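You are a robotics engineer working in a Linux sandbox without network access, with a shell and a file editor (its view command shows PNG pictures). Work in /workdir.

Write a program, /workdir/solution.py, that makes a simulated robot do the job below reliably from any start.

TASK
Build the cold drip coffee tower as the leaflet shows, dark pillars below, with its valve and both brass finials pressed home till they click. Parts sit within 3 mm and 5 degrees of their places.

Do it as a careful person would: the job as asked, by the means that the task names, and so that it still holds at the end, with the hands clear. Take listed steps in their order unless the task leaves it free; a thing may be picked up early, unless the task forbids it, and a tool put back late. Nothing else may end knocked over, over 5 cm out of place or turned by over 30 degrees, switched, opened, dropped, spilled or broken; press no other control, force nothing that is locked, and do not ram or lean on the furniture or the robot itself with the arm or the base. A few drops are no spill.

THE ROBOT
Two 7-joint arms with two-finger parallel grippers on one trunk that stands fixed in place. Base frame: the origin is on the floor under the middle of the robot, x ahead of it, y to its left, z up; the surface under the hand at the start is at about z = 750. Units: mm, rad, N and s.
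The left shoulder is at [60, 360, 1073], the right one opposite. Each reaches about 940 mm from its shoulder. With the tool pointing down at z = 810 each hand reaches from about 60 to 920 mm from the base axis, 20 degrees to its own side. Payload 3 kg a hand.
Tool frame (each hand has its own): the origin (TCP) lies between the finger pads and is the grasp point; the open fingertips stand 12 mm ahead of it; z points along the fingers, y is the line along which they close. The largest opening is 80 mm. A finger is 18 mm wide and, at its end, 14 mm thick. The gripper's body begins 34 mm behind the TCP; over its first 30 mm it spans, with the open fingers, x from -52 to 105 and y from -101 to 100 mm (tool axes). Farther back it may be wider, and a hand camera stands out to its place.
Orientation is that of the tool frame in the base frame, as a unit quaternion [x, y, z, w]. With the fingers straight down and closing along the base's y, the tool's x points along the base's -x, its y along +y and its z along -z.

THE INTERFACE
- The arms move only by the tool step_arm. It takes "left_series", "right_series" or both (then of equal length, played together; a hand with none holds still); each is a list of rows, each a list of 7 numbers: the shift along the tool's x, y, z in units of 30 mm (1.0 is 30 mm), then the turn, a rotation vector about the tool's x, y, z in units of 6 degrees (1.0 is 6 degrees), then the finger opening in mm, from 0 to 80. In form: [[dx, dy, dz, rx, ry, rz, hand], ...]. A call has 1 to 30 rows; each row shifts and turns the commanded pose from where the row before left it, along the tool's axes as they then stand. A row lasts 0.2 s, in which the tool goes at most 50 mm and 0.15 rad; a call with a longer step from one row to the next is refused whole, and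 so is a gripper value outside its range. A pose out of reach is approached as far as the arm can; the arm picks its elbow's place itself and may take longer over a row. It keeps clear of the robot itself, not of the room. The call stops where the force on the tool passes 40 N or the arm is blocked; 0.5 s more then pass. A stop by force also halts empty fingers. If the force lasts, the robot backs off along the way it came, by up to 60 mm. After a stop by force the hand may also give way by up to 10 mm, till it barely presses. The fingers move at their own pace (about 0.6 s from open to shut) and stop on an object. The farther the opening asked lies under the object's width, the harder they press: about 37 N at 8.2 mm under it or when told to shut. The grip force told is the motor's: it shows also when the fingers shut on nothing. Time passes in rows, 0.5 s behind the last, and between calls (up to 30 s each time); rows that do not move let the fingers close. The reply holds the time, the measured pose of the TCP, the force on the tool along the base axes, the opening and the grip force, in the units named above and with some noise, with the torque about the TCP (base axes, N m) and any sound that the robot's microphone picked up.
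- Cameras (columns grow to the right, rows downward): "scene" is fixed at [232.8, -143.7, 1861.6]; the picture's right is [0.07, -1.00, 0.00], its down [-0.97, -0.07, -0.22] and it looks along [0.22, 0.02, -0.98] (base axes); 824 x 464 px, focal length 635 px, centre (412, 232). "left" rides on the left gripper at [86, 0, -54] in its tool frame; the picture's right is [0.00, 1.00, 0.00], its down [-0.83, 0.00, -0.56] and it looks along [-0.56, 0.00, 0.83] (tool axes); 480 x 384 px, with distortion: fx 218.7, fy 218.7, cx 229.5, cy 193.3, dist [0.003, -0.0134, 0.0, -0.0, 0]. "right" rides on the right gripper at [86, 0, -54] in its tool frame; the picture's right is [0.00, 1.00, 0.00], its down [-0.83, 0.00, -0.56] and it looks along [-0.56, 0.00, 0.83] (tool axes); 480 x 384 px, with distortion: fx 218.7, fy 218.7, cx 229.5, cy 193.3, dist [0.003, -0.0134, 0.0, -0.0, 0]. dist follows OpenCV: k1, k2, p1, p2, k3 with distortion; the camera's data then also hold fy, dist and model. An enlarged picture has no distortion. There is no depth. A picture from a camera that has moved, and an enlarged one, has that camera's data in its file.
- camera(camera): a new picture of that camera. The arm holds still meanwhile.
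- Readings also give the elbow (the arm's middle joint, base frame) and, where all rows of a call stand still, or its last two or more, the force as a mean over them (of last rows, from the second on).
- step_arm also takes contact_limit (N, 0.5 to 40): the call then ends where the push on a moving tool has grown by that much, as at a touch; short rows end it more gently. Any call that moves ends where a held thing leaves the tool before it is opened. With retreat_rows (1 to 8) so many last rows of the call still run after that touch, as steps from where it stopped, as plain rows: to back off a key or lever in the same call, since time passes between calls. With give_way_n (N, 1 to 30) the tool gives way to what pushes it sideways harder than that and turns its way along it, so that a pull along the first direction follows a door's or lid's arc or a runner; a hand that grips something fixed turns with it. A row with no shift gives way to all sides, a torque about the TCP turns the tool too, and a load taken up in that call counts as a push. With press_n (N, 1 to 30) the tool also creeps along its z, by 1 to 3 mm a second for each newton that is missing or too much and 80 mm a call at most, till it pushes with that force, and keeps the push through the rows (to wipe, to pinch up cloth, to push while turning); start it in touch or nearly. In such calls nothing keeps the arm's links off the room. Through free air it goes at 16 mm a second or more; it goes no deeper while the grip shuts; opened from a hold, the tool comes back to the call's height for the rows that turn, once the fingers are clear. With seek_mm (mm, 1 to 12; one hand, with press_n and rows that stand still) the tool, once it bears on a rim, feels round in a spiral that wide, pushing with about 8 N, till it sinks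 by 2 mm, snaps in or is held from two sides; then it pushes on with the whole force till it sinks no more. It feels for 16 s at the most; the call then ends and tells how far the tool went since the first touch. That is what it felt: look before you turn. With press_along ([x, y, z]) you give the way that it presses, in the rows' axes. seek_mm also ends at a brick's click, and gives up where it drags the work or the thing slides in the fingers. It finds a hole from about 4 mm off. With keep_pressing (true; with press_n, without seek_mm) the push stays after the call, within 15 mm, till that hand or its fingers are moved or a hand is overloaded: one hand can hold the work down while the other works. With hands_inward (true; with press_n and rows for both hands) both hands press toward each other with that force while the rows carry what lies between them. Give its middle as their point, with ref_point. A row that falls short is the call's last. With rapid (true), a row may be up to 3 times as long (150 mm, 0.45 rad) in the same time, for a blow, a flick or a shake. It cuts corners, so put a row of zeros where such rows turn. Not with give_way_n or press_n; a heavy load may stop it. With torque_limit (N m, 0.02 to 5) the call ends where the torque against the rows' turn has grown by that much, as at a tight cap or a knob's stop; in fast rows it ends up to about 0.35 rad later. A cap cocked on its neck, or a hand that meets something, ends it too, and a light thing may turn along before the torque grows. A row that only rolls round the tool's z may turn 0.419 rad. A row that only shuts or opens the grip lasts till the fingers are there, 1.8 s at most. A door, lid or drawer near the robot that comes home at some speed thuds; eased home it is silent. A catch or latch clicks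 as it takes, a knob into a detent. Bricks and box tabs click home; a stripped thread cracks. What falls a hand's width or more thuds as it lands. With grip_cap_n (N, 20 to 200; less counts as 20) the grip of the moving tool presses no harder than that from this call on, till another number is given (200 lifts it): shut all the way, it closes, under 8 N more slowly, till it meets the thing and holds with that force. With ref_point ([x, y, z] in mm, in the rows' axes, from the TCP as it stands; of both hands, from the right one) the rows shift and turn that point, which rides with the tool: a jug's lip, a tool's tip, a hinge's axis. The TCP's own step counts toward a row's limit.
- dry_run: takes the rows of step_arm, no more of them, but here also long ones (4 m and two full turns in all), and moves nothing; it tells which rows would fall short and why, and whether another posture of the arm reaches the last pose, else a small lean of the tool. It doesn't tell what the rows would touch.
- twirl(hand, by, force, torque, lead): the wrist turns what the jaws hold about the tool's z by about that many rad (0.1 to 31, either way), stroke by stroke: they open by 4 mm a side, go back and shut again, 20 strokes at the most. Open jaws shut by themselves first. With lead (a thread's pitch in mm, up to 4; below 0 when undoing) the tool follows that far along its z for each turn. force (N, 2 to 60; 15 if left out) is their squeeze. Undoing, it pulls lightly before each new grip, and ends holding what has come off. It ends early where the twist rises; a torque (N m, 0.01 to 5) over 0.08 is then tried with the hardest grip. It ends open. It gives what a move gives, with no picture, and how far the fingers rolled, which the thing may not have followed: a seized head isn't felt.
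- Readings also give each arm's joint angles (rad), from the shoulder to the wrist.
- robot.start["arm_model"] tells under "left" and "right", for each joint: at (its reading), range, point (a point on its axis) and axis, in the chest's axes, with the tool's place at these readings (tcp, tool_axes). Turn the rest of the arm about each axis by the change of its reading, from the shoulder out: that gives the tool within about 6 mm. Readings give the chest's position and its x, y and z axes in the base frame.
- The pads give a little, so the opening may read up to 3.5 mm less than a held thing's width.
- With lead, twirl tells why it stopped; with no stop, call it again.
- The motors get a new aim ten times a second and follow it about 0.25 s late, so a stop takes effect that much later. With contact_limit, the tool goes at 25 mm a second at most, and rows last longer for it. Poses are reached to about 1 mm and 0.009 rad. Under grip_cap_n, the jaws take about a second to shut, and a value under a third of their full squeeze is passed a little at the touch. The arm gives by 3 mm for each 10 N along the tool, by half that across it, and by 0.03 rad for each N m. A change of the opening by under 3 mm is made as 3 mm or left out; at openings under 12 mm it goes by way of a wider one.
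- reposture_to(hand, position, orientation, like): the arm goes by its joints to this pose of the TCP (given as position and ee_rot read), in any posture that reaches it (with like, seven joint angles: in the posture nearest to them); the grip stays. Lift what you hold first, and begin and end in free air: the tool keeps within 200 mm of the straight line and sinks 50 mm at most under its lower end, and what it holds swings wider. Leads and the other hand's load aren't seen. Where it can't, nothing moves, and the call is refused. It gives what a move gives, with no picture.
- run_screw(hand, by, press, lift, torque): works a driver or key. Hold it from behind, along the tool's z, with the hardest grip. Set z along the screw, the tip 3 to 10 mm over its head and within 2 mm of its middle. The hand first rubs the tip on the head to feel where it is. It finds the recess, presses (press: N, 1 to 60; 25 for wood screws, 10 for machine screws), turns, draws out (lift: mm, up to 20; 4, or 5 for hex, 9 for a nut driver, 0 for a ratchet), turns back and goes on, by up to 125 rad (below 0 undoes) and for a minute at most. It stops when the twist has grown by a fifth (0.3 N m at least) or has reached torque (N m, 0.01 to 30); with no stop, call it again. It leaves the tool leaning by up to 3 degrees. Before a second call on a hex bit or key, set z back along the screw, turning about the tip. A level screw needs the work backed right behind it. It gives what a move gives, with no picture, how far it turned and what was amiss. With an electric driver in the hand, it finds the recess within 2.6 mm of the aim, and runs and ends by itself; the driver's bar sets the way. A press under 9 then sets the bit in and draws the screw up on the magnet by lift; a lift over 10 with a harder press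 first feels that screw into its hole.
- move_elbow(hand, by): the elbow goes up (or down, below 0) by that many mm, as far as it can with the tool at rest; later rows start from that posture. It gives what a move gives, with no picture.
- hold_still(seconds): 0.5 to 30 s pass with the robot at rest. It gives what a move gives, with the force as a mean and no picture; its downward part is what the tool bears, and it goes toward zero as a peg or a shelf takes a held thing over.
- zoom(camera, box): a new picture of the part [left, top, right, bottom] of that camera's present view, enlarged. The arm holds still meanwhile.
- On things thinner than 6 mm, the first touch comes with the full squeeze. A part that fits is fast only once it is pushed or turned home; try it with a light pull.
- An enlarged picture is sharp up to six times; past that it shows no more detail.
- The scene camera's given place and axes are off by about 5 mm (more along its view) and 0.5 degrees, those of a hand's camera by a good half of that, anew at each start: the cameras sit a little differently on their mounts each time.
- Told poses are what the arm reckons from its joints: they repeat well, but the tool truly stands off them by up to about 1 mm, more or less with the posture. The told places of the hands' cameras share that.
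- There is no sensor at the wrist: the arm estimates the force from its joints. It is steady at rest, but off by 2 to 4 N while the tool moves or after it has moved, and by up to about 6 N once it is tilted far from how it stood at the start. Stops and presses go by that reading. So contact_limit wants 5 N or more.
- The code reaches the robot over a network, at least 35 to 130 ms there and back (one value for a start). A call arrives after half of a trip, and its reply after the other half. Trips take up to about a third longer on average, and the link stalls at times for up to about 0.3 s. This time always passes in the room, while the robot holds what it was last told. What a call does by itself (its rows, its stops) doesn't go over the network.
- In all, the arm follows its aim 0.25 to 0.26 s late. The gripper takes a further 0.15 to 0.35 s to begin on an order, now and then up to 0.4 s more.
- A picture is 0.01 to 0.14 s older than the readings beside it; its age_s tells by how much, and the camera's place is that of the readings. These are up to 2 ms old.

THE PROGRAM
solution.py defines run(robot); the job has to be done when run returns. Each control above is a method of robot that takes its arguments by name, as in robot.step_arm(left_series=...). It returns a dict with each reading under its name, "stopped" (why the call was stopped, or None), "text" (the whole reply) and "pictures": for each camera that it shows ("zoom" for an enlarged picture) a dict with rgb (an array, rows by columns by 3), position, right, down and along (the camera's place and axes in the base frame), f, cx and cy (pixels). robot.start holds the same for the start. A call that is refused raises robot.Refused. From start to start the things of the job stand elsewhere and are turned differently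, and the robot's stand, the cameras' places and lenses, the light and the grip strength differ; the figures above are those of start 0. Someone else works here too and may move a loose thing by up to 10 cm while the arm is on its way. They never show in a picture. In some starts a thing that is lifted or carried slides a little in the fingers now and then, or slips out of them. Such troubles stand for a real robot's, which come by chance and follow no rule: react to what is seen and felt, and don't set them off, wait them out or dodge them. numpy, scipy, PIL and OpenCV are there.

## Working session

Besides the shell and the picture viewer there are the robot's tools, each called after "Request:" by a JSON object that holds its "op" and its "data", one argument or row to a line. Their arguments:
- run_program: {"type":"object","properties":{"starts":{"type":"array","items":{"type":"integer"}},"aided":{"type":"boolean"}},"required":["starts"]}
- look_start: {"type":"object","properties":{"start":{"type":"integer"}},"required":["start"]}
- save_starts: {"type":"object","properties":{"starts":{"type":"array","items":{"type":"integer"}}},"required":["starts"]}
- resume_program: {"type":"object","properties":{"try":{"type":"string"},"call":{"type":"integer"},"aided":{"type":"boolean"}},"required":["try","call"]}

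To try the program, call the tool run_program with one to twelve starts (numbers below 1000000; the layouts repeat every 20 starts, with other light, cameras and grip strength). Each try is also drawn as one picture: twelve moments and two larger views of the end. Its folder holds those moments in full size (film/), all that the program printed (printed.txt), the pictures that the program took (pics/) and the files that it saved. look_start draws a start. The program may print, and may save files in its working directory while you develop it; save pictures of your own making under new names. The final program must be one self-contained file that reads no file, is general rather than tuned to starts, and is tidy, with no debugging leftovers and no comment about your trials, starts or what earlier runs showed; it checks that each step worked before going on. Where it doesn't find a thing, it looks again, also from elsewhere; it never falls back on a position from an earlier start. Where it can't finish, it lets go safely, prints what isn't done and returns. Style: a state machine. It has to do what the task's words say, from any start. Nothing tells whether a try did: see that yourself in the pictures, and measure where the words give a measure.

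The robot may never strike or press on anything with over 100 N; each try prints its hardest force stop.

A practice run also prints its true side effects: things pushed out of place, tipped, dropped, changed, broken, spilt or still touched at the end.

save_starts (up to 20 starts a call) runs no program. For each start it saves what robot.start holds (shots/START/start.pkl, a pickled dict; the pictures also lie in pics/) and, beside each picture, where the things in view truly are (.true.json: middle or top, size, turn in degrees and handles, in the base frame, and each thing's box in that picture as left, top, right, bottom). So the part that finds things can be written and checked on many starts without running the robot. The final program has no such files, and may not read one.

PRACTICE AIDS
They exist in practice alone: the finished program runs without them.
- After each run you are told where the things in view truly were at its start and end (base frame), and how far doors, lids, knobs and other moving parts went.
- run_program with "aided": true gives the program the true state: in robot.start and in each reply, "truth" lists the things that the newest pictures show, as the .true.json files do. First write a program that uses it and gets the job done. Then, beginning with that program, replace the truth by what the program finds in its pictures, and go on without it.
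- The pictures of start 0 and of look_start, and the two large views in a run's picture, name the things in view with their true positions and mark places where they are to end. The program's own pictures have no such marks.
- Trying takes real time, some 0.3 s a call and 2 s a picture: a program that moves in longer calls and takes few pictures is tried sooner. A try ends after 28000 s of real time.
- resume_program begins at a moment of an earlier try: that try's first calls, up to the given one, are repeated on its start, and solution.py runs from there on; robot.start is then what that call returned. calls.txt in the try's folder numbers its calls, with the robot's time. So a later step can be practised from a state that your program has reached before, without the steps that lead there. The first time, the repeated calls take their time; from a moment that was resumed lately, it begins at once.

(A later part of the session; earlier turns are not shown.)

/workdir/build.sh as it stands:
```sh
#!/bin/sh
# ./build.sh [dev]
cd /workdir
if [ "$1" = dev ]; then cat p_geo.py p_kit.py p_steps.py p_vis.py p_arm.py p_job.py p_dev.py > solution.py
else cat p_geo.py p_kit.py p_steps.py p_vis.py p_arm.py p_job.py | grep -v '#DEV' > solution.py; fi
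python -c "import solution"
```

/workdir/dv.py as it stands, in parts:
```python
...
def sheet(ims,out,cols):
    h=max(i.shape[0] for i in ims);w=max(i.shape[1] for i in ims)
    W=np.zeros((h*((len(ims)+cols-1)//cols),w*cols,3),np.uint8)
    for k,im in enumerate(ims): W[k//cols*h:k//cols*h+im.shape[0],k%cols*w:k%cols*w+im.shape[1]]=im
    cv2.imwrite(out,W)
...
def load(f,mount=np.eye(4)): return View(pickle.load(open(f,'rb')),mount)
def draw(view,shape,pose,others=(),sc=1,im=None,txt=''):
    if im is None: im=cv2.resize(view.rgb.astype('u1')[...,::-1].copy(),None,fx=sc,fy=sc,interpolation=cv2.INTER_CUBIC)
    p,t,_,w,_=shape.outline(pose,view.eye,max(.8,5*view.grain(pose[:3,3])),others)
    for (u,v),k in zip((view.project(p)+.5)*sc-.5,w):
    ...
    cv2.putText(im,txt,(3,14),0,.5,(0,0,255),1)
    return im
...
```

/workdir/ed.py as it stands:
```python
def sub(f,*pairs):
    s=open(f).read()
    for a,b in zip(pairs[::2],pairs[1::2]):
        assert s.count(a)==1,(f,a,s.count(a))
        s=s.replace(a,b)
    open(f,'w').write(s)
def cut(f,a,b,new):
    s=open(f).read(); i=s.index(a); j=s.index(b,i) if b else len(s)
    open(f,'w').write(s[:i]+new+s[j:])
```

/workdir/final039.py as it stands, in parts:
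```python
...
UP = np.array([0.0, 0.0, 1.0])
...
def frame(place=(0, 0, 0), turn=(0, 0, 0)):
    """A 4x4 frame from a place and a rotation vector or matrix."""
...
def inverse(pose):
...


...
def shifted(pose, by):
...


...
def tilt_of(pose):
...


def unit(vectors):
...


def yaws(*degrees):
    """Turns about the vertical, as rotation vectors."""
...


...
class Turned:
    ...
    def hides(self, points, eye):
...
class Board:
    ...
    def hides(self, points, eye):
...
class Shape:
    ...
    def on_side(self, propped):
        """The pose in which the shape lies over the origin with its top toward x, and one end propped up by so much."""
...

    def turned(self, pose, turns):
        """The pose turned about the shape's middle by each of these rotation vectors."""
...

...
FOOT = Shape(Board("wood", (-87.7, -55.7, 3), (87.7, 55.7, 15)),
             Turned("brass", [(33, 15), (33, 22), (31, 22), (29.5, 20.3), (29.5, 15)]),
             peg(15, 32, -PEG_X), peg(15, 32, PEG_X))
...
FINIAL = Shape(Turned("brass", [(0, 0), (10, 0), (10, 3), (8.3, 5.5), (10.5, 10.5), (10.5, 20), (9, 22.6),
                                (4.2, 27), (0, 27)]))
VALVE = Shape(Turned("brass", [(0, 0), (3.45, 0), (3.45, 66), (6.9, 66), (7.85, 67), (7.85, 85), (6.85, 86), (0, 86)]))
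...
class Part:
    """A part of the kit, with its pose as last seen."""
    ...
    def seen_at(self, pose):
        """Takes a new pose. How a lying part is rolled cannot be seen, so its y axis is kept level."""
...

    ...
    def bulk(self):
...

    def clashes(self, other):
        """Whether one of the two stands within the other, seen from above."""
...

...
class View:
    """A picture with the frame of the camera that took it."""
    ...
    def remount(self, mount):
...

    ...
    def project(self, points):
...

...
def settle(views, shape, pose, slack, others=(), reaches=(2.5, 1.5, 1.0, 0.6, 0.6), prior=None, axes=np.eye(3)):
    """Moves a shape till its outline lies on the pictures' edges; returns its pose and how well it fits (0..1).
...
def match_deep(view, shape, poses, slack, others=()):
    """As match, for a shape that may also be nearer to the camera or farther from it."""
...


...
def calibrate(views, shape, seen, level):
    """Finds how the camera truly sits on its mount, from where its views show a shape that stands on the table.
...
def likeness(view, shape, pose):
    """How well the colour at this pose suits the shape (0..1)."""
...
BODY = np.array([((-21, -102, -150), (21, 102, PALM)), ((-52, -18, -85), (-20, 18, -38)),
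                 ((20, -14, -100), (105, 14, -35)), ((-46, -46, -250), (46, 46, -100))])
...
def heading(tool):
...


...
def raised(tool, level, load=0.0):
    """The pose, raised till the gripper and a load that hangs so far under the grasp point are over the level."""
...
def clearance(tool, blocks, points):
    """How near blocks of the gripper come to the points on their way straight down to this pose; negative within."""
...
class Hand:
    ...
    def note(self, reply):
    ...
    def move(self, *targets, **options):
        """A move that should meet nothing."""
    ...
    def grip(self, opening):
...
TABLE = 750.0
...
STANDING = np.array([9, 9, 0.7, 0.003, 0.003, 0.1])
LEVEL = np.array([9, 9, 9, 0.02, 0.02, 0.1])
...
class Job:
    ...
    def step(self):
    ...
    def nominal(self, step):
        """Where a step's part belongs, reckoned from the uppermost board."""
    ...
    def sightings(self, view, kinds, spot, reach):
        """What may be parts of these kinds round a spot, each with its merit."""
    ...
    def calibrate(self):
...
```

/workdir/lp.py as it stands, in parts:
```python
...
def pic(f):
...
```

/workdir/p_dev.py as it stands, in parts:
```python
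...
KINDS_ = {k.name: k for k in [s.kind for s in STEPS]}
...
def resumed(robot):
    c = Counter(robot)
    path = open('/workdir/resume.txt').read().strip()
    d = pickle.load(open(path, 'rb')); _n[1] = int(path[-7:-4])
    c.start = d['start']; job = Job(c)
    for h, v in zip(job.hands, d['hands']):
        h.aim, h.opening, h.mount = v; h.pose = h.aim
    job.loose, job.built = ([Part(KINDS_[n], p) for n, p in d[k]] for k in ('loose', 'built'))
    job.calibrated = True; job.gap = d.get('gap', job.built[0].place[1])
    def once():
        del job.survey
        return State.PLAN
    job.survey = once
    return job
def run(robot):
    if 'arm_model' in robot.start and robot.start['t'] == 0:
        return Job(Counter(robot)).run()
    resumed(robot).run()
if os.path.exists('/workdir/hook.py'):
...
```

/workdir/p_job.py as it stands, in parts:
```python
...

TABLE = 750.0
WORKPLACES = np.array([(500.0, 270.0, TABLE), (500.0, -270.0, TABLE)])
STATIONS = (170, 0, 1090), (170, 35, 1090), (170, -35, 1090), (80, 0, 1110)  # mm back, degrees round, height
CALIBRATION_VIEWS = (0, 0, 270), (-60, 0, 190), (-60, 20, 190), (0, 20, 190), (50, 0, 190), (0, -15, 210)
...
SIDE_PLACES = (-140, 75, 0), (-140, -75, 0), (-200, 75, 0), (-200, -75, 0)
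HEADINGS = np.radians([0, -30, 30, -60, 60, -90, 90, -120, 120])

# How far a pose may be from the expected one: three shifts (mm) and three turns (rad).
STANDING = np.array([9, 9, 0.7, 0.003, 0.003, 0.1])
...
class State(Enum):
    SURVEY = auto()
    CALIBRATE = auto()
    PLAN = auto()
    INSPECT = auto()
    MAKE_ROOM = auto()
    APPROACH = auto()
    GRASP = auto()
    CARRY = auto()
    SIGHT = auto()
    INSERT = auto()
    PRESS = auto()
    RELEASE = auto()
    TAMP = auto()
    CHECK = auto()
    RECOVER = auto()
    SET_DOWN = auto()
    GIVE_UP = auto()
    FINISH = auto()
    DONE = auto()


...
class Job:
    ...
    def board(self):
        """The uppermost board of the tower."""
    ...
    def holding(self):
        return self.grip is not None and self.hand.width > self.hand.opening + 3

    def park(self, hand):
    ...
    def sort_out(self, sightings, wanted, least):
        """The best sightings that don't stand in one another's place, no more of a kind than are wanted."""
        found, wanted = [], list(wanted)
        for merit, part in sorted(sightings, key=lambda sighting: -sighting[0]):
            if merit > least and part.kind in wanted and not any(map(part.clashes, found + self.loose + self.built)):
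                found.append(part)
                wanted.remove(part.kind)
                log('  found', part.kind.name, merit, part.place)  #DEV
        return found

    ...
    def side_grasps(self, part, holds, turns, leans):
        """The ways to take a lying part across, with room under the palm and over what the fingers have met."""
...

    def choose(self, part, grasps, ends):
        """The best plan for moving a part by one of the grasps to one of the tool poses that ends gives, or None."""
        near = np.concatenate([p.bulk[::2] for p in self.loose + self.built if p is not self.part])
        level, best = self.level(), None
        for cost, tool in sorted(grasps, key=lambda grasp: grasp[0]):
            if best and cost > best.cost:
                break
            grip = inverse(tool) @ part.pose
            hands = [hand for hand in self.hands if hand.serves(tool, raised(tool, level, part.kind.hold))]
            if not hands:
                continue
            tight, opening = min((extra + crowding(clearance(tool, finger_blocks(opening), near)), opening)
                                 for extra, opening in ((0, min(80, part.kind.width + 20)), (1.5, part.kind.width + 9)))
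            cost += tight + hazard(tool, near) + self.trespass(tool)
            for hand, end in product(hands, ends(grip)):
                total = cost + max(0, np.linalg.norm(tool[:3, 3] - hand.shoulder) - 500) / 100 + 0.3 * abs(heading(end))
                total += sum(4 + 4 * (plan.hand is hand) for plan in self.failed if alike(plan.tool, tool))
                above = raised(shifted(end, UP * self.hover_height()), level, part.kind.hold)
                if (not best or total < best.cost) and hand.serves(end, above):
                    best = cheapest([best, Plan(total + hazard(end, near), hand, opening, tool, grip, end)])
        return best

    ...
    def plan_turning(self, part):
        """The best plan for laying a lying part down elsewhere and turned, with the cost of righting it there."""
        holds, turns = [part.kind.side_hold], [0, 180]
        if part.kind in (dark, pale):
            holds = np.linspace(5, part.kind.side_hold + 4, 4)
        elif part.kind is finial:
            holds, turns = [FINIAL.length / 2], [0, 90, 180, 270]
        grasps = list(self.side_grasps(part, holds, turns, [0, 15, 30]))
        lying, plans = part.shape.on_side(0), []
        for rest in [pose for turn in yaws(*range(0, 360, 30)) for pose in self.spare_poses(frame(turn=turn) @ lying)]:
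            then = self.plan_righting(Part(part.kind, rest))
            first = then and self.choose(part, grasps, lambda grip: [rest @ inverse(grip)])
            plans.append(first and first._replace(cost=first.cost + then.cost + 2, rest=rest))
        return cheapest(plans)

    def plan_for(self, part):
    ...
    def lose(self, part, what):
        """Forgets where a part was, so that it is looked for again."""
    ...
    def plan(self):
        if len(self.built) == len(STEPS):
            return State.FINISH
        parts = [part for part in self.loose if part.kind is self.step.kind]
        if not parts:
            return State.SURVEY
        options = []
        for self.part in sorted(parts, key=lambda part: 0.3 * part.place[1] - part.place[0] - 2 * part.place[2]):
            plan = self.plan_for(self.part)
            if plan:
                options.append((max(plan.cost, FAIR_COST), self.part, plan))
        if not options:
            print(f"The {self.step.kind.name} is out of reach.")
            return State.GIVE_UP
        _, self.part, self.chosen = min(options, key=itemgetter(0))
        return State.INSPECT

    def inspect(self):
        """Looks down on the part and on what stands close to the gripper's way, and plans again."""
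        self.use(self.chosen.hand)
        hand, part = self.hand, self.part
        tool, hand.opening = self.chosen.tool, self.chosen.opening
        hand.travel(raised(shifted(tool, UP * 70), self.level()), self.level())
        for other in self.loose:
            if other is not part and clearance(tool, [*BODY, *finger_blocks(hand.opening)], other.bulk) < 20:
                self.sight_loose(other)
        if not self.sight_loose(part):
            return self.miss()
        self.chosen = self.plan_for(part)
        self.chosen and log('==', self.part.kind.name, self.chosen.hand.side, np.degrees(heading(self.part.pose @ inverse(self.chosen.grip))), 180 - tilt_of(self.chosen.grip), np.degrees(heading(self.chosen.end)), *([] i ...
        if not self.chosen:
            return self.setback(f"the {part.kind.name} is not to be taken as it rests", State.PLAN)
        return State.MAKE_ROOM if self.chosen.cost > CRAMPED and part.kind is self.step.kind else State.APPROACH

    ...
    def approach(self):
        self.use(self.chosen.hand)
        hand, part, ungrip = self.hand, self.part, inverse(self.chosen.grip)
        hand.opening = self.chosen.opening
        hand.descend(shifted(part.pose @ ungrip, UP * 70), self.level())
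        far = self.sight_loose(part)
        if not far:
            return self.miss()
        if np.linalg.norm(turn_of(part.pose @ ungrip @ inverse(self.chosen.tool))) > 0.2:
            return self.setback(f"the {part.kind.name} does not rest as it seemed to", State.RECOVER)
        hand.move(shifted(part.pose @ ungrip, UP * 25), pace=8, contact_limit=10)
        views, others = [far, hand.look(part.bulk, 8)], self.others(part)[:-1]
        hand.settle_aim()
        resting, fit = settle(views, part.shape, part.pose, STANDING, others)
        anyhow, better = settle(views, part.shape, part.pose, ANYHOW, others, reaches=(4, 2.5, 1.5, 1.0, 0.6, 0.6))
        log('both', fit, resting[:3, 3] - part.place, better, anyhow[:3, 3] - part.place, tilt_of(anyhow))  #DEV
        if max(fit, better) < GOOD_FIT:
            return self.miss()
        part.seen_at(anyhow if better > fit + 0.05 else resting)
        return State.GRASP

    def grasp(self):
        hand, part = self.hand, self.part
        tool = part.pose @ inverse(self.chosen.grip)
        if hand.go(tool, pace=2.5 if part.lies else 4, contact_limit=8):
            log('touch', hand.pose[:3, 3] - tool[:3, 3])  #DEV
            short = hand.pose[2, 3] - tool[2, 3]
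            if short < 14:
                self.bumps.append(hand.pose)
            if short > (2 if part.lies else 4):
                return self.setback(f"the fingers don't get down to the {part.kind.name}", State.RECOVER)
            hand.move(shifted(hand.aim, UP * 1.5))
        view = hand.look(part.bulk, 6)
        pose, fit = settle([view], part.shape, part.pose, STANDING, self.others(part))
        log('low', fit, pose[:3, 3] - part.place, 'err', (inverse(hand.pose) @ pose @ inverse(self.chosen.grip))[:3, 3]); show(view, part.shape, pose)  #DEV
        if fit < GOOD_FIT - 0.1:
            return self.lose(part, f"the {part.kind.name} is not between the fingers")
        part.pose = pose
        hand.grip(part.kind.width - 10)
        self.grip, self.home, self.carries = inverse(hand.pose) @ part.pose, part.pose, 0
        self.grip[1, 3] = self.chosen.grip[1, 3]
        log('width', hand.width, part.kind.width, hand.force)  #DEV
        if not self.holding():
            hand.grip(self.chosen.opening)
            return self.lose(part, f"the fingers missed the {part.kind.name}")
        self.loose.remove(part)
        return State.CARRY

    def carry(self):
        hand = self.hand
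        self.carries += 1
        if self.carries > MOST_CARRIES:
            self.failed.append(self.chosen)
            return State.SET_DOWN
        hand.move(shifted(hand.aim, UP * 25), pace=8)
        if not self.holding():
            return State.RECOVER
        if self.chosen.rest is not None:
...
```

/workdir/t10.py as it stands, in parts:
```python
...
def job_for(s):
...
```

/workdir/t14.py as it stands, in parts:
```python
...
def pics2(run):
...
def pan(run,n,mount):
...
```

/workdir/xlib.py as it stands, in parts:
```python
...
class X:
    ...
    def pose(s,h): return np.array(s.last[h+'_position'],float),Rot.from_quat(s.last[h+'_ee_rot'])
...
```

View /workdir/v/a.png

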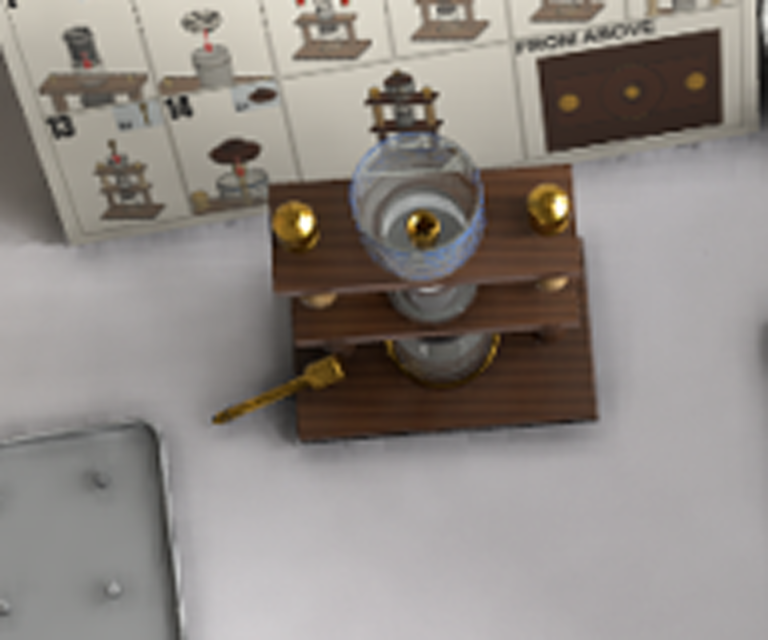

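```bash
cd /workdir && for d in runs/02[0-6]_* runs/03[4589]_*; do grep -H "left the tool" $d/printed.txt | sed 's/runs\///; s/\/printed.txt//; s/a move was stopped (stopped in//; s/: the held.*//'; done | tr '\n' ';'; echo; grep -h -o "the [a-z ]* slipped" runs/02[0-6]_*/printed.txt runs/03[4589]_*/printed.txt | sort | uniq -c; ls -d runs/02[0-6]_* runs/03[4589]_* | wc -l; grep -h "left the tool" runs/02[0-6]_*/log.txt runs/03[458]_*/log.txt | sed 's/TEXT stopped in//; s/: the held.*one//' 
```

```text
020_start3:Step 6:  row 5 (left hand);020_start3:Step 14:  row 5 (right hand);022_start44:Step 16:  row 4 (right hand);023_start38:Step 2:  row 5 (right hand);023_start38:Step 13:  row 1 (left hand);023_start39:Step 14:  row 4 (left hand);023_start44:Step 2:  row 5 (right hand);034_start66:Step 17:  row 5 (right hand);034_start70:Step 15:  row 3 (right hand);035_start60:Step 11:  row 4 (left hand);035_start60:Step 11:  row 4 (left hand);038_start80:Step 12:  row 4 (left hand);038_start81:Step 6:  row 13 (left hand);038_start81:Step 12:  row 5 (left hand);038_start82:Step 12:  row 4 (left hand);038_start92:Step 5:  row 4 (left hand);038_start95:Step 3:  row 4 (right hand);038_start95:Step 13:  row 5 (left hand);039_start200:Step 6:  row 4 (left hand);039_start200:Step 16:  row 15 (left hand);
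      2 the carafe slipped
      1 the dark pillar slipped
      8 the deck slipped
      1 the drip catcher slipped
      4 the finial slipped
      2 the pale pillar slipped
      1 the tank cover slipped
      2 the valve slipped
      1 the water tank slipped
74
[145]     row 5 (left hand)
[145] SETBACK a move was stopped (stopped in row 5 (left hand))
[348]     row 5 (right hand)
[348] SETBACK a move was stopped (stopped in row 5 (right hand))
[380]     row 5 (left hand) [[500.6, 5.8, 968.7]]
[405]     row 4 (right hand) [[317.2, 166.4, 856.9]]
[405] SETBACK a move was stopped (stopped in row 4 (right hand))
[67]     row 5 (right hand) [[529.8, -79.3, 921.3]]
[67] SETBACK a move was stopped (stopped in row 5 (right hand))
[333]     row 1 (left hand) [[401.9, 468.5, 806.5]]
[333] SETBACK a move was stopped (stopped in row 1 (left hand))
[356]     row 4 (left hand) [[317.7, 321.1, 911.7]]
[356] SETBACK a move was stopped (stopped in row 4 (left hand))
[89]     row 5 (right hand) [[440.2, -249.3, 920.3]]
[89] SETBACK a move was stopped (stopped in row 5 (right hand))
[350]     row 1 (left hand) [[378.6, 230.6, 798.2]]
[471]     row 5 (right hand) [[432.0, -467.9, 940.5]]
[471] SETBACK a move was stopped (stopped in row 5 (right hand))
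[477]     row 3 (right hand) [[584.3, -446.1, 919.6]]
[477] SETBACK a move was stopped (stopped in row 3 (right hand))
[322]     row 4 (left hand) [[497.5, 230.3, 850.1]]
[322] SETBACK a move was stopped (stopped in row 4 (left hand))
[346]     row 4 (left hand) [[497.4, 230.7, 849.8]]
[346] SETBACK a move was stopped (stopped in row 4 (left hand))
[331]     row 4 (left hand) [[477.1, 299.1, 925.0]]
[331] SETBACK a move was stopped (stopped in row 4 (left hand))
[171]     row 13 (left hand) [[492.5, -47.3, 929.6]]
[171] SETBACK a move was stopped (stopped in row 13 (left hand))
[355]     row 5 (left hand) [[380.1, 230.3, 942.5]]
[355] SETBACK a move was stopped (stopped in row 5 (left hand))
[327]     row 4 (left hand) [[515.0, 356.1, 911.8]]
[327] SETBACK a move was stopped (stopped in row 4 (left hand))
[141]     row 4 (left hand) [[655.8, 209.5, 978.7]]
[141] SETBACK a move was stopped (stopped in row 4 (left hand))
[94]     row 4 (right hand) [[330.8, -124.7, 799.2]]
[94] SETBACK a move was stopped (stopped in row 4 (right hand))
[380]     row 5 (left hand) [[296.2, 424.0, 948.8]]
[380] SETBACK a move was stopped (stopped in row 5 (left hand))
```

```bash
cd /workdir && cat hook_drop2.py hookcfg.json; cat t21.py | head -40; cat t17.py | head -50
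```

```text
import json
CFG = json.load(open('/workdir/hookcfg.json'))
_init = Job.__init__
def _seeded(self, robot):
    _init(self, robot)
    if 'random' in CFG:
        g = np.random.default_rng(int(abs(sum(robot.start['left_position'])) * 10))
        CFG['drops'] = {}
        for k in CFG['random']:
            k = g.choice(k)
            low = g.random() < CFG['forced']
            CFG['drops'][str(k)] = [110, g.uniform(-10, 40), g.uniform(-30, 30), -g.uniform(25, 40), g.uniform(-50, 50), 95] if low else [g.uniform(30, 150), g.uniform(-15, 15), g.uniform(-15, 15), g.uniform(-10, 10), 0]
            if low and k in (12, 13): CFG['drops'][str(k)][3] = 42; CFG['drops'][str(k)][5] = 90
        log('HOOK', {k: np.round(v) for k, v in CFG['drops'].items()})
Job.__init__ = _seeded
_carry = Job.carry
def _dropping(self):
    d = CFG['drops'].pop(str(len(self.built)), None)
    if d is None:
        return _carry(self)
    hand = self.hand
    up = shifted(hand.aim, UP * d[0])
    hand.move(up, pace=15)
    to = shifted(up, [d[1], d[2], 0]) @ frame(turn=UP * np.radians(d[4] if len(d) > 4 else 0)) @ frame(turn=(0, np.radians(d[3]), 0))
    hand.move(to, pace=15)
    if len(d) > 5:
        hand.go(shifted(to, -UP * d[5]), pace=8, contact_limit=7)
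    log('HOOK drop', self.part.kind.name, hand.pose[:3, 3])
    hand.grip(min(80, self.part.kind.width + 14))
    hand.send([hand.row()] * 5)
    self.part.pose = hand.pose @ self.grip
    return self.lose(self.part, 'test drop')
Job.carry = _dropping
_plan2 = Job.plan
def _stopping(self):
    if len(self.built) >= CFG['until']:
        return State.DONE
    return _plan2(self)
Job.plan = _stopping
_press = Job.press
def _nopress(self):
    if self.step.clicks and len(self.built) in CFG.get('nopress', []):
        log('HOOK no press')
        return State.RELEASE
    return _press(self)
Job.press = _nopress
{"random":[[12],[13]],"forced":1.0,"drops":{},"until":18,"nopress":[13,15]}
from t14 import *
from multiprocessing import Pool
import time
def one(a):
    run,st,n,kind,h,w,note=a; run='runs/'+run
    d=pickle.load(open(f'{run}/st{st:03d}.pkl','rb')); j=job_at(f'{run}/st{st:03d}.pkl'); P=pics2(run)
    hand=j.hand=j.hands[h]; hand.mount=d['hands'][h][2]; hand.width=w; v=hand.view_of(pic(P[n])); hand.look=lambda *a:v
    p=min([p for p in j.loose if p.kind.name==kind],key=lambda p:np.linalg.norm(v.project(p.middle)-v.size/2)); was=p.middle
    S.show=lambda *a:0; t=time.time(); r=j.sight_loose(p)
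    return note,r is not None,p.middle-was,round(tilt_of(p.pose)),round(time.time()-t)
C=[('034_start75',455,458,'valve',0,36,'true valve'),('037_start41',281,284,'drip spreader',1,62,'bogus'),('037_start41',502,504,'valve',0,41,'bogus hidden'),('037_start47',80,86,'carafe',1,78,'bogus moved'),
('031_start52',709,711,'finial',0,41,'true finial'),('031_start52',836,838,'finial',0,41,'true finial'),('031_start52',759,761,'finial',0,41,'true finial')]
if __name__=='__main__':
    for r in Pool(2).imap(one,C): print(*r)
    j=job_at('runs/037_start41/st510.pkl'); [p for p in j.loose if p.kind is tank][0].pose=frame((371,-180,750)); [p for p in j.loose if p.kind is valve][0].pose=frame((328,164,754))
    p=j.part=[p for p in j.loose if p.kind is finial][0]; t=time.time(); c=j.plan_for(p); print(c.cost,c.hand.side,np.degrees(heading(c.tool)),c.rest is None,time.time()-t)
# offline: shift each step's part at random, see what the planner makes of it
from t10 import *
import copy,collections,time
from scipy.spatial import cKDTree
def one(s):
    rng=np.random.default_rng(s); j=job_for(s); out=[]
    sides=np.sort([p.place[1] for p in j.loose]); j.gap=sides[np.diff(sides).argmax():][:2].mean()
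    while len(j.built)<len(STEPS):
        st=j.step
        if not any(p.kind is st.kind for p in j.loose): j.built.append(Part(st.kind,j.nominal(st))); continue
        S._plan(j); part=j.part; home=part.pose; keep={p:p.pose for p in j.loose}
        if part.kind is not valve:
          for k in range(int(sys.argv[1])):
            tree=cKDTree(np.concatenate([p.bulk[:,:2] for p in j.loose+j.built if p is not part]))
            for _ in range(50):
                a=rng.uniform(0,6.28); r=rng.uniform(28,45) if k%3 else rng.uniform(45,100)
                part.pose=shifted(home,(r*np.cos(a),r*np.sin(a),0))
                if tree.query(part.bulk[:,:2])[0].min()>4: break
            else: continue
            res=''; t=time.time()
            for n in range(4):
                j.part=part; j.chosen=j.plan_for(part)
                if not j.chosen: res+='NOPLAN'; break
                if j.chosen.cost<=CRAMPED: res+='ok'; break
                c=j.chosen.cost
                j.make_room()
                if j.part is part: res+='graze%d'%(c//10*10); break
                res+=j.part.kind.name.split()[0]+'>'; j.part.pose=j.chosen.rest
            out.append((s,part.kind.name,res,round(r),part.place.round(),time.time()-t))
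            for p,q in keep.items(): p.pose=q
        j.part=part
        seat=j.nominal(st); j.loose.remove(part); part.pose=seat; j.built.append(part)
    return out
if __name__=='__main__':
    A=sum(Pool(2).map(one,range(20),1),[])
    C=collections.Counter((a[1],a[2]) for a in A)
    for k,v in sorted(C.items()): print(k,v)
    print(len(A),'max time',max(a[5] for a in A))
    for a in A:
        if 'NOPLAN' in a[2] or 'graze' in a[2]: print(a)
```

```bash
cd /workdir && cat t14.py | head -40; cat t10.py | head -40; sed -n 1,40p runs/039_start200/calls.txt | awk '{printf "%s%s ", $1, substr($4,1,1)}'
```

```text
from lp import *
from t13 import job_at
import sys
np.set_printoptions(precision=2,suppress=True)
def pics2(run):
    calls=[l.split() for l in open(run+'/calls.txt') if l[0].isdigit()]
    nums=[int(c[0]) for c in calls if c[3]=='zoom']
    fs=sorted(glob.glob(run+'/pics/*_zoom.json'),key=lambda f:int(f.split('/')[-1].split('_')[0]))
    return dict(zip(nums[-len(fs):],fs))
def pan(run,n,mount):
    P=pics2(run); return View(stitch([pic(P[k]) for k in range(n-8,n+1)]),mount)
if __name__=='__main__':
    run='runs/029_start25'; d=pickle.load(open(run+'/st406.pkl','rb')); j=job_at(run+'/st406.pkl')
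    t=[p for p in j.loose if p.kind is tank][0]; j.loose.remove(t); j.missed=[t]; ims=[]
    for n,spot in ((433,(560,-375,750)),(455,(560,-375,750)),(479,(450,-360,750)),(501,(450,-360,750))):
        v=pan(run,n,d['hands'][1][2])
        s=sorted(j.sightings(v,[tank],np.array(spot,float),160),key=lambda s:-s[0])[:3]
        for m,p in s: print(n,round(m,2),p.middle,round(tilt_of(p.pose)),round(likeness(v,TANK,p.pose),2),p.pose[:3,2])
        p=s[0][1]; im=draw(v,TANK,p.pose); u,w=(v.size-v.project(np.array([*spot[:2],785.]))).astype(int); ims.append(cv2.resize(im[w-120:w+120,u-120:u+120],None,fx=2,fy=2))
    sheet(ims,4)
# offline planner check on all layouts
import json,pickle,sys,numpy as np
from multiprocessing import Pool
import solution as S
from solution import *
K={'foot':foot,'deck':deck,'dark pillar':dark,'pale pillar':pale,'spreader':spreader,'carafe':carafe,'catcher':catcher,'cylinder':cylinder,'filter':sieve,'water tank':tank,'cover':cover,'finial':finial}
class R: pass
def job_for(s):
    r=R(); r.start=pickle.load(open(f'shots/{s}/start.pkl','rb')); r.Refused=Exception
    j=Job(r)
    import glob
    T={}
    for f in glob.glob(f'shots/{s}/pics/000_*.true.json'):
        for t in json.load(open(f))['things']: T[(t['name'],tuple(np.round(t['centre'])))]=t
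    for t in T.values():
        ks=[k for n,k in K.items() if n in t['name']]
        if not ks: continue
        k=ks[0]; p=Part(k,frame((*t['centre'][:2],750+k.rest),UP*np.radians(t['yaw'])))
        (j.built if k is foot else j.loose).append(p)
        if k is spreader: j.loose.append(Part(valve,p.pose@frame((-62,1,0))))
    return j
def one(s):
    j=job_for(s); out=f'{s:2d} n={len(j.loose)} '
    while len(j.built)<len(STEPS):
        st=j.step
        if not any(p.kind is st.kind for p in j.loose): out+=f'[no {st.kind.name}] '; j.built.append(Part(st.kind,j.nominal(st))); continue
        r=S._plan(j)
        if r is not State.INSPECT: out+=f'!!{st.kind.name} '; j.part=[p for p in j.loose if p.kind is st.kind][0]
        else:
            c=j.chosen; tool=j.part.pose@inverse(c.grip); lean=180-tilt_of(c.grip)
            near=np.concatenate([p.bulk for p in j.loose+j.built if p is not j.part]); g=clearance(tool,[*BODY,*finger_blocks(c.opening)],near)
            cross=-c.hand.sign*tool[1,3]
            if lean>1 or g<6 or cross>100 or c.cost>9 or abs(heading(c.end))>.7: out+=f'{st.kind.name.split()[-1][:4]}:{c.hand.side[0]}'+(f' l{lean:.0f}' if lean>1 else '')+(f' g{g:.0f}' if g<6 else '')+(f' x{cross:.0f}' if cross>100 else '')+(f" c{c.cost:.0f}" if c.cost>9 else "")+(f" e{np.degrees(heading(c.end)):.0f}" if abs(heading(c.end))>.7 else "")+", "
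        seat=j.nominal(st); j.loose.remove(j.part); j.part.pose=seat; j.built.append(j.part)
    return out
if __name__=='__main__':
    for o in Pool(4).imap(one,range(20)): print(o)
1s 2s 3z 4z 5z 6z 7z 8z 9z 10z 11z 12s 13z 14s 15z 16s 17z 18s 19z 20s 21z 22s 23z 24s 25s 26z 27s 28z 29s 30z 31s 32z 33s 34z 35s 36z 37s 38s 39z 40z 
```

```bash
cd /workdir && ./build.sh dev && cat > t22.py <<'E'
from t14 import *
import t10
run='runs/039_start200'; P=pics2(run)
def mount(nums):
    base=frame((611,-44,750),UP*np.radians(-96)); views=[View(pic(P[n]),np.eye(4)) for n in nums]
    seen=[match_deep(v,FOOT,FOOT.turned(base,yaws(-2,0,2)),LEVEL)[0] for v in views]
    return calibrate(views,FOOT,seen,TABLE)
def job():
    try: L,R=pickle.load(open('m200.pkl','rb'))
    except Exception:
        L,R=mount([13,15,17,19,21,23]),mount([26,28,30,32,34,36]); pickle.dump((L,R),open('m200.pkl','wb'))
    j=t10.job_for(0); j.built=[Part(foot,R[0])]; j.loose=[p for p in j.loose if p.kind is cover]
    while j.step.kind is not valve: j.built.append(Part(j.step.kind,j.nominal(j.step)))
    j.hands[0].mount,j.hands[1].mount=L[1],R[1]; j.gap=-55; j.missed=[Part(valve,frame((560,20,1000)))]
    return j
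if __name__=='__main__':
    j=job(); ims=[]
    for n in (484,494,505,515):
        v=pan(run,n,np.eye(4)); h=min(j.hands,key=lambda h:np.abs(pic(P[n])['rgb'].shape[0]-0)); 
        side=json.load(open(P[n])).get('camera'); print(n,side,v.eye)
        v.remount(j.hands[int(n in (515,))].mount)
        spot=np.array([580,50,750.])
        s=sorted(j.sightings(v,[valve],spot,160),key=lambda s:-s[0])[:3]
        for m,p in s: print('  ',round(m,2),p.middle,round(tilt_of(p.pose)),round(likeness(v,VALVE,p.pose),2),p.pose[:3,2],[q.kind.name for q in j.built if p.clashes(q)])
        p=s[0][1]; im=draw(v,VALVE,p.pose); u,w=(v.size-v.project(spot)).astype(int); ims.append(cv2.resize(im[max(0,w-150):w+150,max(0,u-150):u+150],None,fx=1.3,fy=1.3))
    sheet(ims,4)
E
python t22.py
```

```text
484 None [ 301.1   38.5 1143.9]
   0.89 [597.21  52.83 762.97] 92 1.0 [ 0.42 -0.91 -0.03] ['dark pillar', 'pale pillar', 'finial']
   0.88 [595.13  54.95 764.35] 80 1.0 [ 0.27 -0.95  0.17] ['dark pillar', 'pale pillar', 'finial']
   0.86 [598.48  54.86 760.16] 86 1.0 [ 0.35 -0.93  0.07] ['dark pillar', 'pale pillar', 'finial']
494 None [ 242.9  269.9 1145.5]
   0.82 [599.67  48.35 764.35] 80 1.0 [ 0.27 -0.95  0.17] ['foot', 'dark pillar', 'pale pillar', 'finial']
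   0.14 [559.34   7.07 762.97] 92 0.2 [-0.06 -1.   -0.03] ['foot']
   0.13 [549.28 -86.78 764.35] 80 0.2 [-0.1   0.98  0.17] ['foot']
505 None [ 244.2 -269.5 1144.4]
   0.66 [595.27  55.55 764.35] 80 1.0 [ 0.33 -0.93  0.17] ['dark pillar', 'pale pillar', 'finial']
   0.16 [548.12 -92.13 764.35] 80 0.25 [-0.11 -0.98  0.17] ['foot']
   0.11 [552.84 -60.33 764.35] 80 0.1 [-0.21 -0.96  0.17] ['foot']
515 None [ 347.8 -109.  1144. ]
   0.8 [592.68  58.18 764.35] 80 1.0 [ 0.27 -0.95  0.17] []
   0.75 [592.05  62.31 762.97] 92 1.0 [ 0.43 -0.9  -0.03] []
   0.23 [557.41   0.97 764.35] 80 0.37 [0.12 0.98 0.17] ['foot']
```

View /workdir/v/a.png

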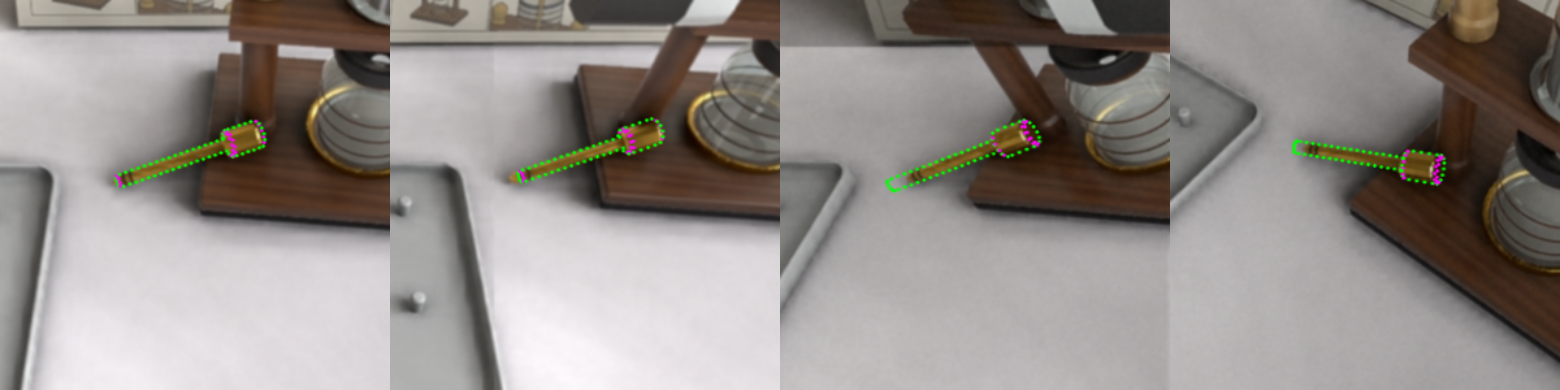

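```bash
cd /workdir && cat > t23.py <<'E'
from t22 import *
j=job(); ims=[]
vs=[pan(run,n,j.hands[h].mount) for n,h in ((484,0),(494,0),(515,1))]
pose=frame((595,54,760),UP*np.radians(-70))@VALVE.on_side(-9)
best=max((settle(vs,VALVE,shifted(pose,(dx,dy,dz)),[9,9,9,.2,.2,.2],reaches=(5,4,2.5,1.5,1,.6)) for dx in (-8,-4,0) for dy in (-4,0,4) for dz in (-5,0,5)),key=itemgetter(1))
p=Part(valve,best[0]); print(best[1],p.place,p.middle,p.pose[:3,2],tilt_of(p.pose),p.bulk[:,2].min()); pickle.dump(p.pose,open('v200.pkl','wb'))
for n in (517,562,607,706):
    r=[]
    for h in (0,1):
        v=View(pic(P[n]),j.hands[h].mount); r.append((settle([v],VALVE,p.pose,STANDING)[1],h))
    v=View(pic(P[n]),j.hands[max(r)[1]].mount); print(n,r,v.eye,v.pose[:3,2]); ims.append(draw(v,VALVE,p.pose))
sheet(ims,4,sc=.75)
E
python t23.py
```

```text
0.6295566922178434 [588.34  95.14 750.65] [597.84  54.75 761.07] [ 0.22 -0.94  0.24] 75.91010258779097 747.902601842555
517 [(0.10309916511486607, 0), (0.15373590456409084, 1)] [ 612.79  -18.16 1115.82] [-0.02  0.06 -1.  ]
562 [(0.12491016696588038, 0), (0.20382871435547176, 1)] [ 616.91  -38.22 1100.65] [-0.09  0.32 -0.95]
607 [(0.09148240338975011, 0), (0.16801059490905013, 1)] [ 611.39  -20.09 1115.33] [-0.02  0.07 -1.  ]
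706 [(0.34015317361645503, 0), (0.26956188648213586, 1)] [ 630.     -2.72 1114.12] [-0.04  0.07 -1.  ]
```

View /workdir/v/a.png

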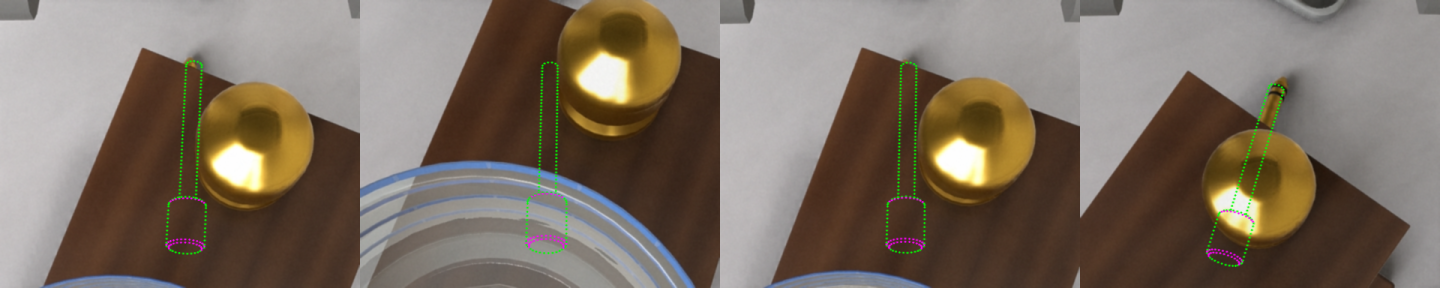

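```bash
cd /workdir && mkdir -p bak039 && cp p_*.py bak039/ && python - <<'E'
from ed import *
sub('p_job.py',
'''HEADINGS = np.radians([0, -30, 30, -60, 60, -90, 90, -120, 120])
''','''HEADINGS = np.radians([0, -30, 30, -60, 60, -90, 90, -120, 120])
TURNING_HOLDS = {dark: (5, 32, 59, 86), pale: (5, 26, 46, 67), finial: (13.5,), valve: (12, 28, 44, 77)}
''',
'''    GRASP = auto()
''','''    GRASP = auto()
    DRAW_OUT = auto()
''',
'''self.hand.width > self.hand.opening + 3
''','''self.hand.width > self.hand.opening + 2
''',
'''        found, wanted = [], list(wanted)
        for merit, part in sorted(sightings, key=lambda sighting: -sighting[0]):
            if merit > least and part.kind in wanted and not any(map(part.clashes, found + self.loose + self.built)):
''','''        found, wanted, known = [], list(wanted), self.loose + self.built[:1]
        for merit, part in sorted(sightings, key=lambda sighting: -sighting[0]):
            if merit > least and part.kind in wanted and not any(map(part.clashes, found + known)):
''',
'''    def choose(self, part, grasps, ends):
''','''    def screened(self, part, tool):
        """Whether a deck would hide the part from the camera of a hand that hovers over this pose."""
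        eye = (raised(shifted(tool, UP * HOVER), self.level()) @ self.hand.camera)[:3, 3]
        return any(board.hides(part, eye) for board in self.built if board.kind is deck)

    def choose(self, part, grasps, ends):
''',
'''        level, best = self.level(), None
''','''        tower = np.concatenate([p.bulk[::2] for p in self.built])
        level, best = self.level(), None
''',
'''            if not hands:
                continue
''','''            if not hands or clearance(tool, BODY, tower) < 0 or self.screened(part, tool):
                continue
''',
'''        holds, turns = [part.kind.side_hold], [0, 180]
        if part.kind in (dark, pale):
            holds = np.linspace(5, part.kind.side_hold + 4, 4)
        elif part.kind is finial:
            holds, turns = [FINIAL.length / 2], [0, 90, 180, 270]
        grasps = list(self.side_grasps(part, holds, turns, [0, 15, 30]))
''','''        holds = TURNING_HOLDS.get(part.kind, [part.kind.side_hold])
        turns = [0, 90, 180, 270] if part.kind is finial else [0, 180]
        grasps = list(self.side_grasps(part, holds, turns, [0, -10, 15, 30, 45]))
''',
'''        if not options:
            print(f"The {self.step.kind.name} is out of reach.")
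            return State.GIVE_UP
''','''        if not options:
            return self.lose(self.part, f"the {self.step.kind.name} seems to be out of reach")
''',
'''raised(shifted(tool, UP * 70), self.level()), self.level())''','''raised(shifted(tool, UP * HOVER), self.level()), self.level())''',
'''shifted(part.pose @ ungrip, UP * 70)''','''shifted(part.pose @ ungrip, UP * HOVER)''',
'''TABLE = 750.0
''','''TABLE = 750.0
HOVER = 70.0  # how far over its grasp a hand waits and looks
''',
'''        hand.grip(part.kind.width - 10)
''','''        hand.grip(0 if part.lies else part.kind.width - 10)
''',
'''        self.loose.remove(part)
        return State.CARRY

''','''        self.loose.remove(part)
        sheltered = part.lies and cdist(part.bulk[:, :2], self.built[0].bulk[:, :2]).min() < 6
        return State.DRAW_OUT if sheltered else State.CARRY

    def draw_out(self):
        """Draws a part that lies partly on the foot out lengthwise, so that it can rise past the decks."""
        hand, along = self.hand, unit(self.part.pose[:3, 2] * [1, 1, 0])
        outward = along * np.sign(along @ (self.part.middle - self.built[0].place))
        hand.move(shifted(hand.aim, UP * 14), shifted(hand.aim, UP * 14 + outward * 55), pace=4, contact_limit=8)
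        return State.CARRY

''')
sub('p_dev.py','''    job.survey = once
''','''    job.survey = once
    if 'lead' in d:
        del job.survey
        job.lead = d['lead']; job.missed = [Part(KINDS_[n], p) for n, p in d['missed']]
        for h in job.hands: h.note(robot.start); h.aim = h.pose
''')
E
./build.sh dev && cat > t24.py <<'E'
from t22 import *
import time
j=job(); pose=pickle.load(open('v200.pkl','rb'))
d=dict(gap=j.gap,start=j.hands[0].robot.start,hands=[(h.aim,80.,h.mount) for h in j.hands],loose=[(p.kind.name,p.pose) for p in j.loose],built=[(p.kind.name,p.pose) for p in j.built],lead=np.array([580,40,750.]),missed=[('valve',frame((580,40,1000)))])
pickle.dump(d,open('st474.pkl','wb'))
for ps in (pose,frame((595,55,754),UP*np.radians(-74))@VALVE.on_side(-9),frame((597,53,754),UP*np.radians(-65))@VALVE.on_side(0)):
    p=j.part=Part(valve,ps); p.seen_at(ps); j.loose=j.loose[:1]+[p]; t=time.time(); c=j.plan_for(p)
    print(c and (c.cost,c.hand.side,np.degrees(heading(c.tool)),180-tilt_of(c.tool),inverse(c.grip)[:3,3],c.rest[:3,3]),time.time()-t)
E
python t24.py; echo /workdir/st474.pkl > resume.txt
```

```text
(np.float64(18.003483527956867), 'left', np.float64(-76.77351348585307), np.float64(9.999999999999972), array([-9.44,  0.  , 14.37]), array([409.6 , -48.04, 753.18])) 15.245186805725098
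(np.float64(17.312462303404303), 'left', np.float64(-74.0), np.float64(10.000000000000028), array([-10.22,  -0.  ,  13.8 ]), array([409.6 , -48.04, 753.18])) 15.997085809707642
(np.float64(19.692277897782784), 'left', np.float64(-65.00000000000001), np.float64(9.999999999999886), array([-11.34,   0.  ,  12.79]), array([409.6 , -48.04, 753.18])) 13.871319055557251
```

Request:
{"op": "resume_program", "data": {
  "try": "runs/039_start200",
  "call": 474
}}

```text
start 200: the program ran to its end; ended at 1091 s after 126 calls; force stops 0; side effects: none; picture: runs/040_start200/film.png
truly, at the start (base frame, mm): drip tower foot middle [611.0, -44.0, 766.0], turned -96.0 degrees; tower deck middle [561.0, 345.0, 766.0], turned -91.0 degrees; tower deck middle [477.0, 346.0, 766.0], turned -91.0 degrees; long dark pillar middle [563.0, 229.0, 812.0], turned -91.0 degrees; long dark pillar middle [562.0, 165.0, 812.0], turned -91.0 degrees; short pale pillar middle [497.0, 230.0, 802.0], turned -91.0 degrees; short pale pillar middle [496.0, 166.0, 802.0], turned -91.0 degrees; white drip spreader middle [422.0, 171.0, 762.0], turned -91.0 degrees; glass carafe middle [539.0, -288.0, 786.0], turned -92.0 degrees; black drip catcher middle [435.0, -284.0, 762.0], turned -92.0 degrees; glass brew cylinder middle [535.0, -388.0, 782.0], turned -92.0 degrees; steel coffee filter middle [431.0, -384.0, 778.0], turned -92.0 degrees; glass water tank middle [531.0, -492.0, 785.0], turned -92.0 degrees; wooden tank cover middle [427.0, -488.0, 765.0], turned -92.0 degrees; brass finial middle [412.0, 397.0, 767.0], turned -91.0 degrees; brass finial middle [411.0, 335.0, 767.0], turned -91.0 degrees
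truly, at the end (base frame, mm): drip tower foot middle [611.0, -44.0, 766.0], turned -96.0 degrees; tower deck middle [611.0, -45.0, 863.0], turned -96.0 degrees; tower deck middle [611.0, -44.0, 945.0], turned -96.0 degrees; long dark pillar middle [605.0, -106.0, 824.0], turned -92.0 degrees; long dark pillar middle [617.0, 17.0, 824.0], turned -61.0 degrees; short pale pillar middle [605.0, -106.0, 916.0], turned -91.0 degrees; short pale pillar middle [618.0, 17.0, 916.0], turned -118.0 degrees; white drip spreader middle [610.0, -44.0, 920.0], turned -139.0 degrees; glass carafe middle [612.0, -45.0, 798.0], turned -93.0 degrees; black drip catcher middle [610.0, -44.0, 831.0], turned -123.0 degrees; glass brew cylinder middle [611.0, -44.0, 882.0], turned -90.0 degrees; steel coffee filter middle [610.0, -44.0, 894.0], turned -93.0 degrees; glass water tank middle [610.0, -44.0, 967.0], turned -90.0 degrees; wooden tank cover middle [609.0, -43.0, 1002.0], turned -95.0 degrees; brass finial middle [605.0, -106.0, 963.0], turned -88.0 degrees; brass finial middle [618.0, 17.0, 963.0], turned -62.0 degrees
Step 16: the fingers don't get down to the valve.
Step 16: the fingers don't get down to the valve.
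The tower is built.
```

```bash
cd /workdir && cat runs/040_start200/log.txt | cut -c1-170 | grep -v "^\[[0-9]*\]  *\(rim\|at\|joints\)"; ls runs/040_start200/*.jpg | xargs -n1 basename | tr '\n' ' '
```

```text
[484]   found valve 0.90 [583.73  95.16 757.18]
[486] hover 0.83 [-4.6  -4.89 -0.21] 0.83 86.01 exp 0.63
[486] == valve left -80.05 96.01 -60.00 cost 20.78 [415.59 -58.4  765.38]
[489] hover 0.73 [ 1.96 -6.39 -0.  ] 0.73 85.99 exp 0.54
[491] both 0.68 [ 0.14  0.03 -0.16] 0.70 [ 0.64 -2.87 -3.32] 84.39
[493] low 0.74 [ 0.23 -0.48 -0.17] err [-0.29  0.24 -0.18]
[494] width 5.90 15.70 [-2.4 -0.8 -0.3]
[500] set down [-0.39  1.53  2.18] [-1.7 -0.2 -1.3]
[505] hover 0.95 [-22.11   5.56  -7.45] 0.52 81.82 exp 1.00
[505] == valve left -68.74 58.00 0.00 cost 2.14 [ 608.34  -43.64 1016.69]
[509] hover 0.91 [ 1.71 -2.29  0.86] 0.91 81.78 exp 1.00
[511] both 0.89 [-0.19  0.49  1.94] 0.87 [-0.1   0.34 -1.14] 78.12
[512] touch [ 0.26 -0.34  6.17]
[512] SETBACK the fingers don't get down to the valve
[516] hover 0.93 [-1.34  2.63 -0.45] 0.93 81.66 exp 1.00
[516] == valve right 111.02 81.66 -0.00 cost 3.75 [429.38 -85.   760.86]
[519] hover 0.94 [-0.25  0.56  0.69] 0.94 81.60 exp 1.00
[521] both 0.94 [ 0.17 -0.59  1.06] 0.94 [ 0.24 -0.73  2.21] 81.93
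[522] touch [0.77 0.92 4.45]
[522] SETBACK the fingers don't get down to the valve
[525] hover 0.94 [ 0.33 -0.19 -0.45] 0.94 81.42 exp 1.00
[525] == valve right 111.00 81.42 -0.00 cost 4.71 [396.32 -85.   764.61]
[528] hover 0.95 [-0.55  0.14  0.57] 0.95 81.44 exp 1.00
[530] both 0.92 [ 0.29 -0.35  0.51] 0.92 [ 0.29 -0.33  0.62] 81.62
[532] low 0.90 [ 0.85 -0.78  0.64] err [ 0.11 -0.06 -0.71]
[533] width 14.80 15.70 [1.1 0.7 3. ]
[538] set down [ 1.18 -1.32  0.22] [-1.  -0.4  0.6]
[543] hover 0.91 [ 2.53 -1.05 -0.37] 0.91 86.00 exp 1.00
[543] == valve right 179.90 58.00 0.00 cost 1.27 [ 602.71  -43.64 1016.88]
[546] hover 0.91 [-0.27  0.13 -0.66] 0.91 86.02 exp 1.00
[548] both 0.86 [-0.07 -0.25 -0.44] 0.86 [-0.98 -0.16 -4.99] 83.48
[549] touch [-1.1   0.89 -0.16]
[551] low 0.93 [-0.24 -0.02 -0.03] err [0.4  0.81 1.07]
[552] width 14.80 15.70 [-0.4  1.6  1.8]
[556] held 0.87 [0.7  0.64 0.48] [-0.03  0.17  0.04] 14.80
[557] board 0.74 [ 0.62 -0.47 -0.3 ] -0.34
[558] guide 0.89 [-0.35  0.44 -0.15] [-0.35  0.44 -0.15]
[566]  pressed 16 [0.64 0.23 5.26] [-2.   1.1 -1.9] False
[567]    TEXT heard: snap [[602.2, -42.7, 1017.9]]
[568]  pressed 22 [ 0.5  -0.31  3.35] [-0.5  0.9 -2. ] True
[569]  centred [-0.9   0.09  4.45] [-1.6  1.2 -3.1]
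[573] check 0.84 [-0.88  0.57 -0.06] 0.70
[575] hover 0.96 [ 0.33  0.   -1.62] 0.96 0.10 exp 1.00
[575] == tank cover right -0.00 0.00 -0.00
[578] hover 0.90 [ 1.28  0.43 -0.3 ] 0.90 0.17 exp 1.00
[580] both 0.93 [-0.16  0.05  0.21] 0.93 [-0.23  0.04  0.29] 0.44
[582] low 0.97 [-0.32 -0.09  0.79] err [ 0.51 -0.63 -1.02]
[583] width 27.00 28 [-0.4  0.   0.9]
[586] held 0.92 [ 0.21  0.08 -0.28] [-0.18 -0.52 -0.  ] 27.00
[587] board 0.93 [-0.85  0.62 -0.68] 0.00
[588] guide 0.97 [-0.23 -0.31 -0.07] [-0.58  0.13 -0.22]
[589] guide 0.97 [-0.   -0.86  0.  ] [-1.19  0.15  0.  ]
[599] check 0.96 [ 0.05  0.24 -0.62] 0.19
o486.jpg o489.jpg o493.jpg o505.jpg o509.jpg o516.jpg o519.jpg o525.jpg o528.jpg o532.jpg o543.jpg o546.jpg o551.jpg o556.jpg o557.jpg o558.jpg o573.jpg o575.jpg o578.jpg o582.jpg o586.jpg o587.jpg o588.jpg o589.jpg o599.jpg pan484.jpg 
```

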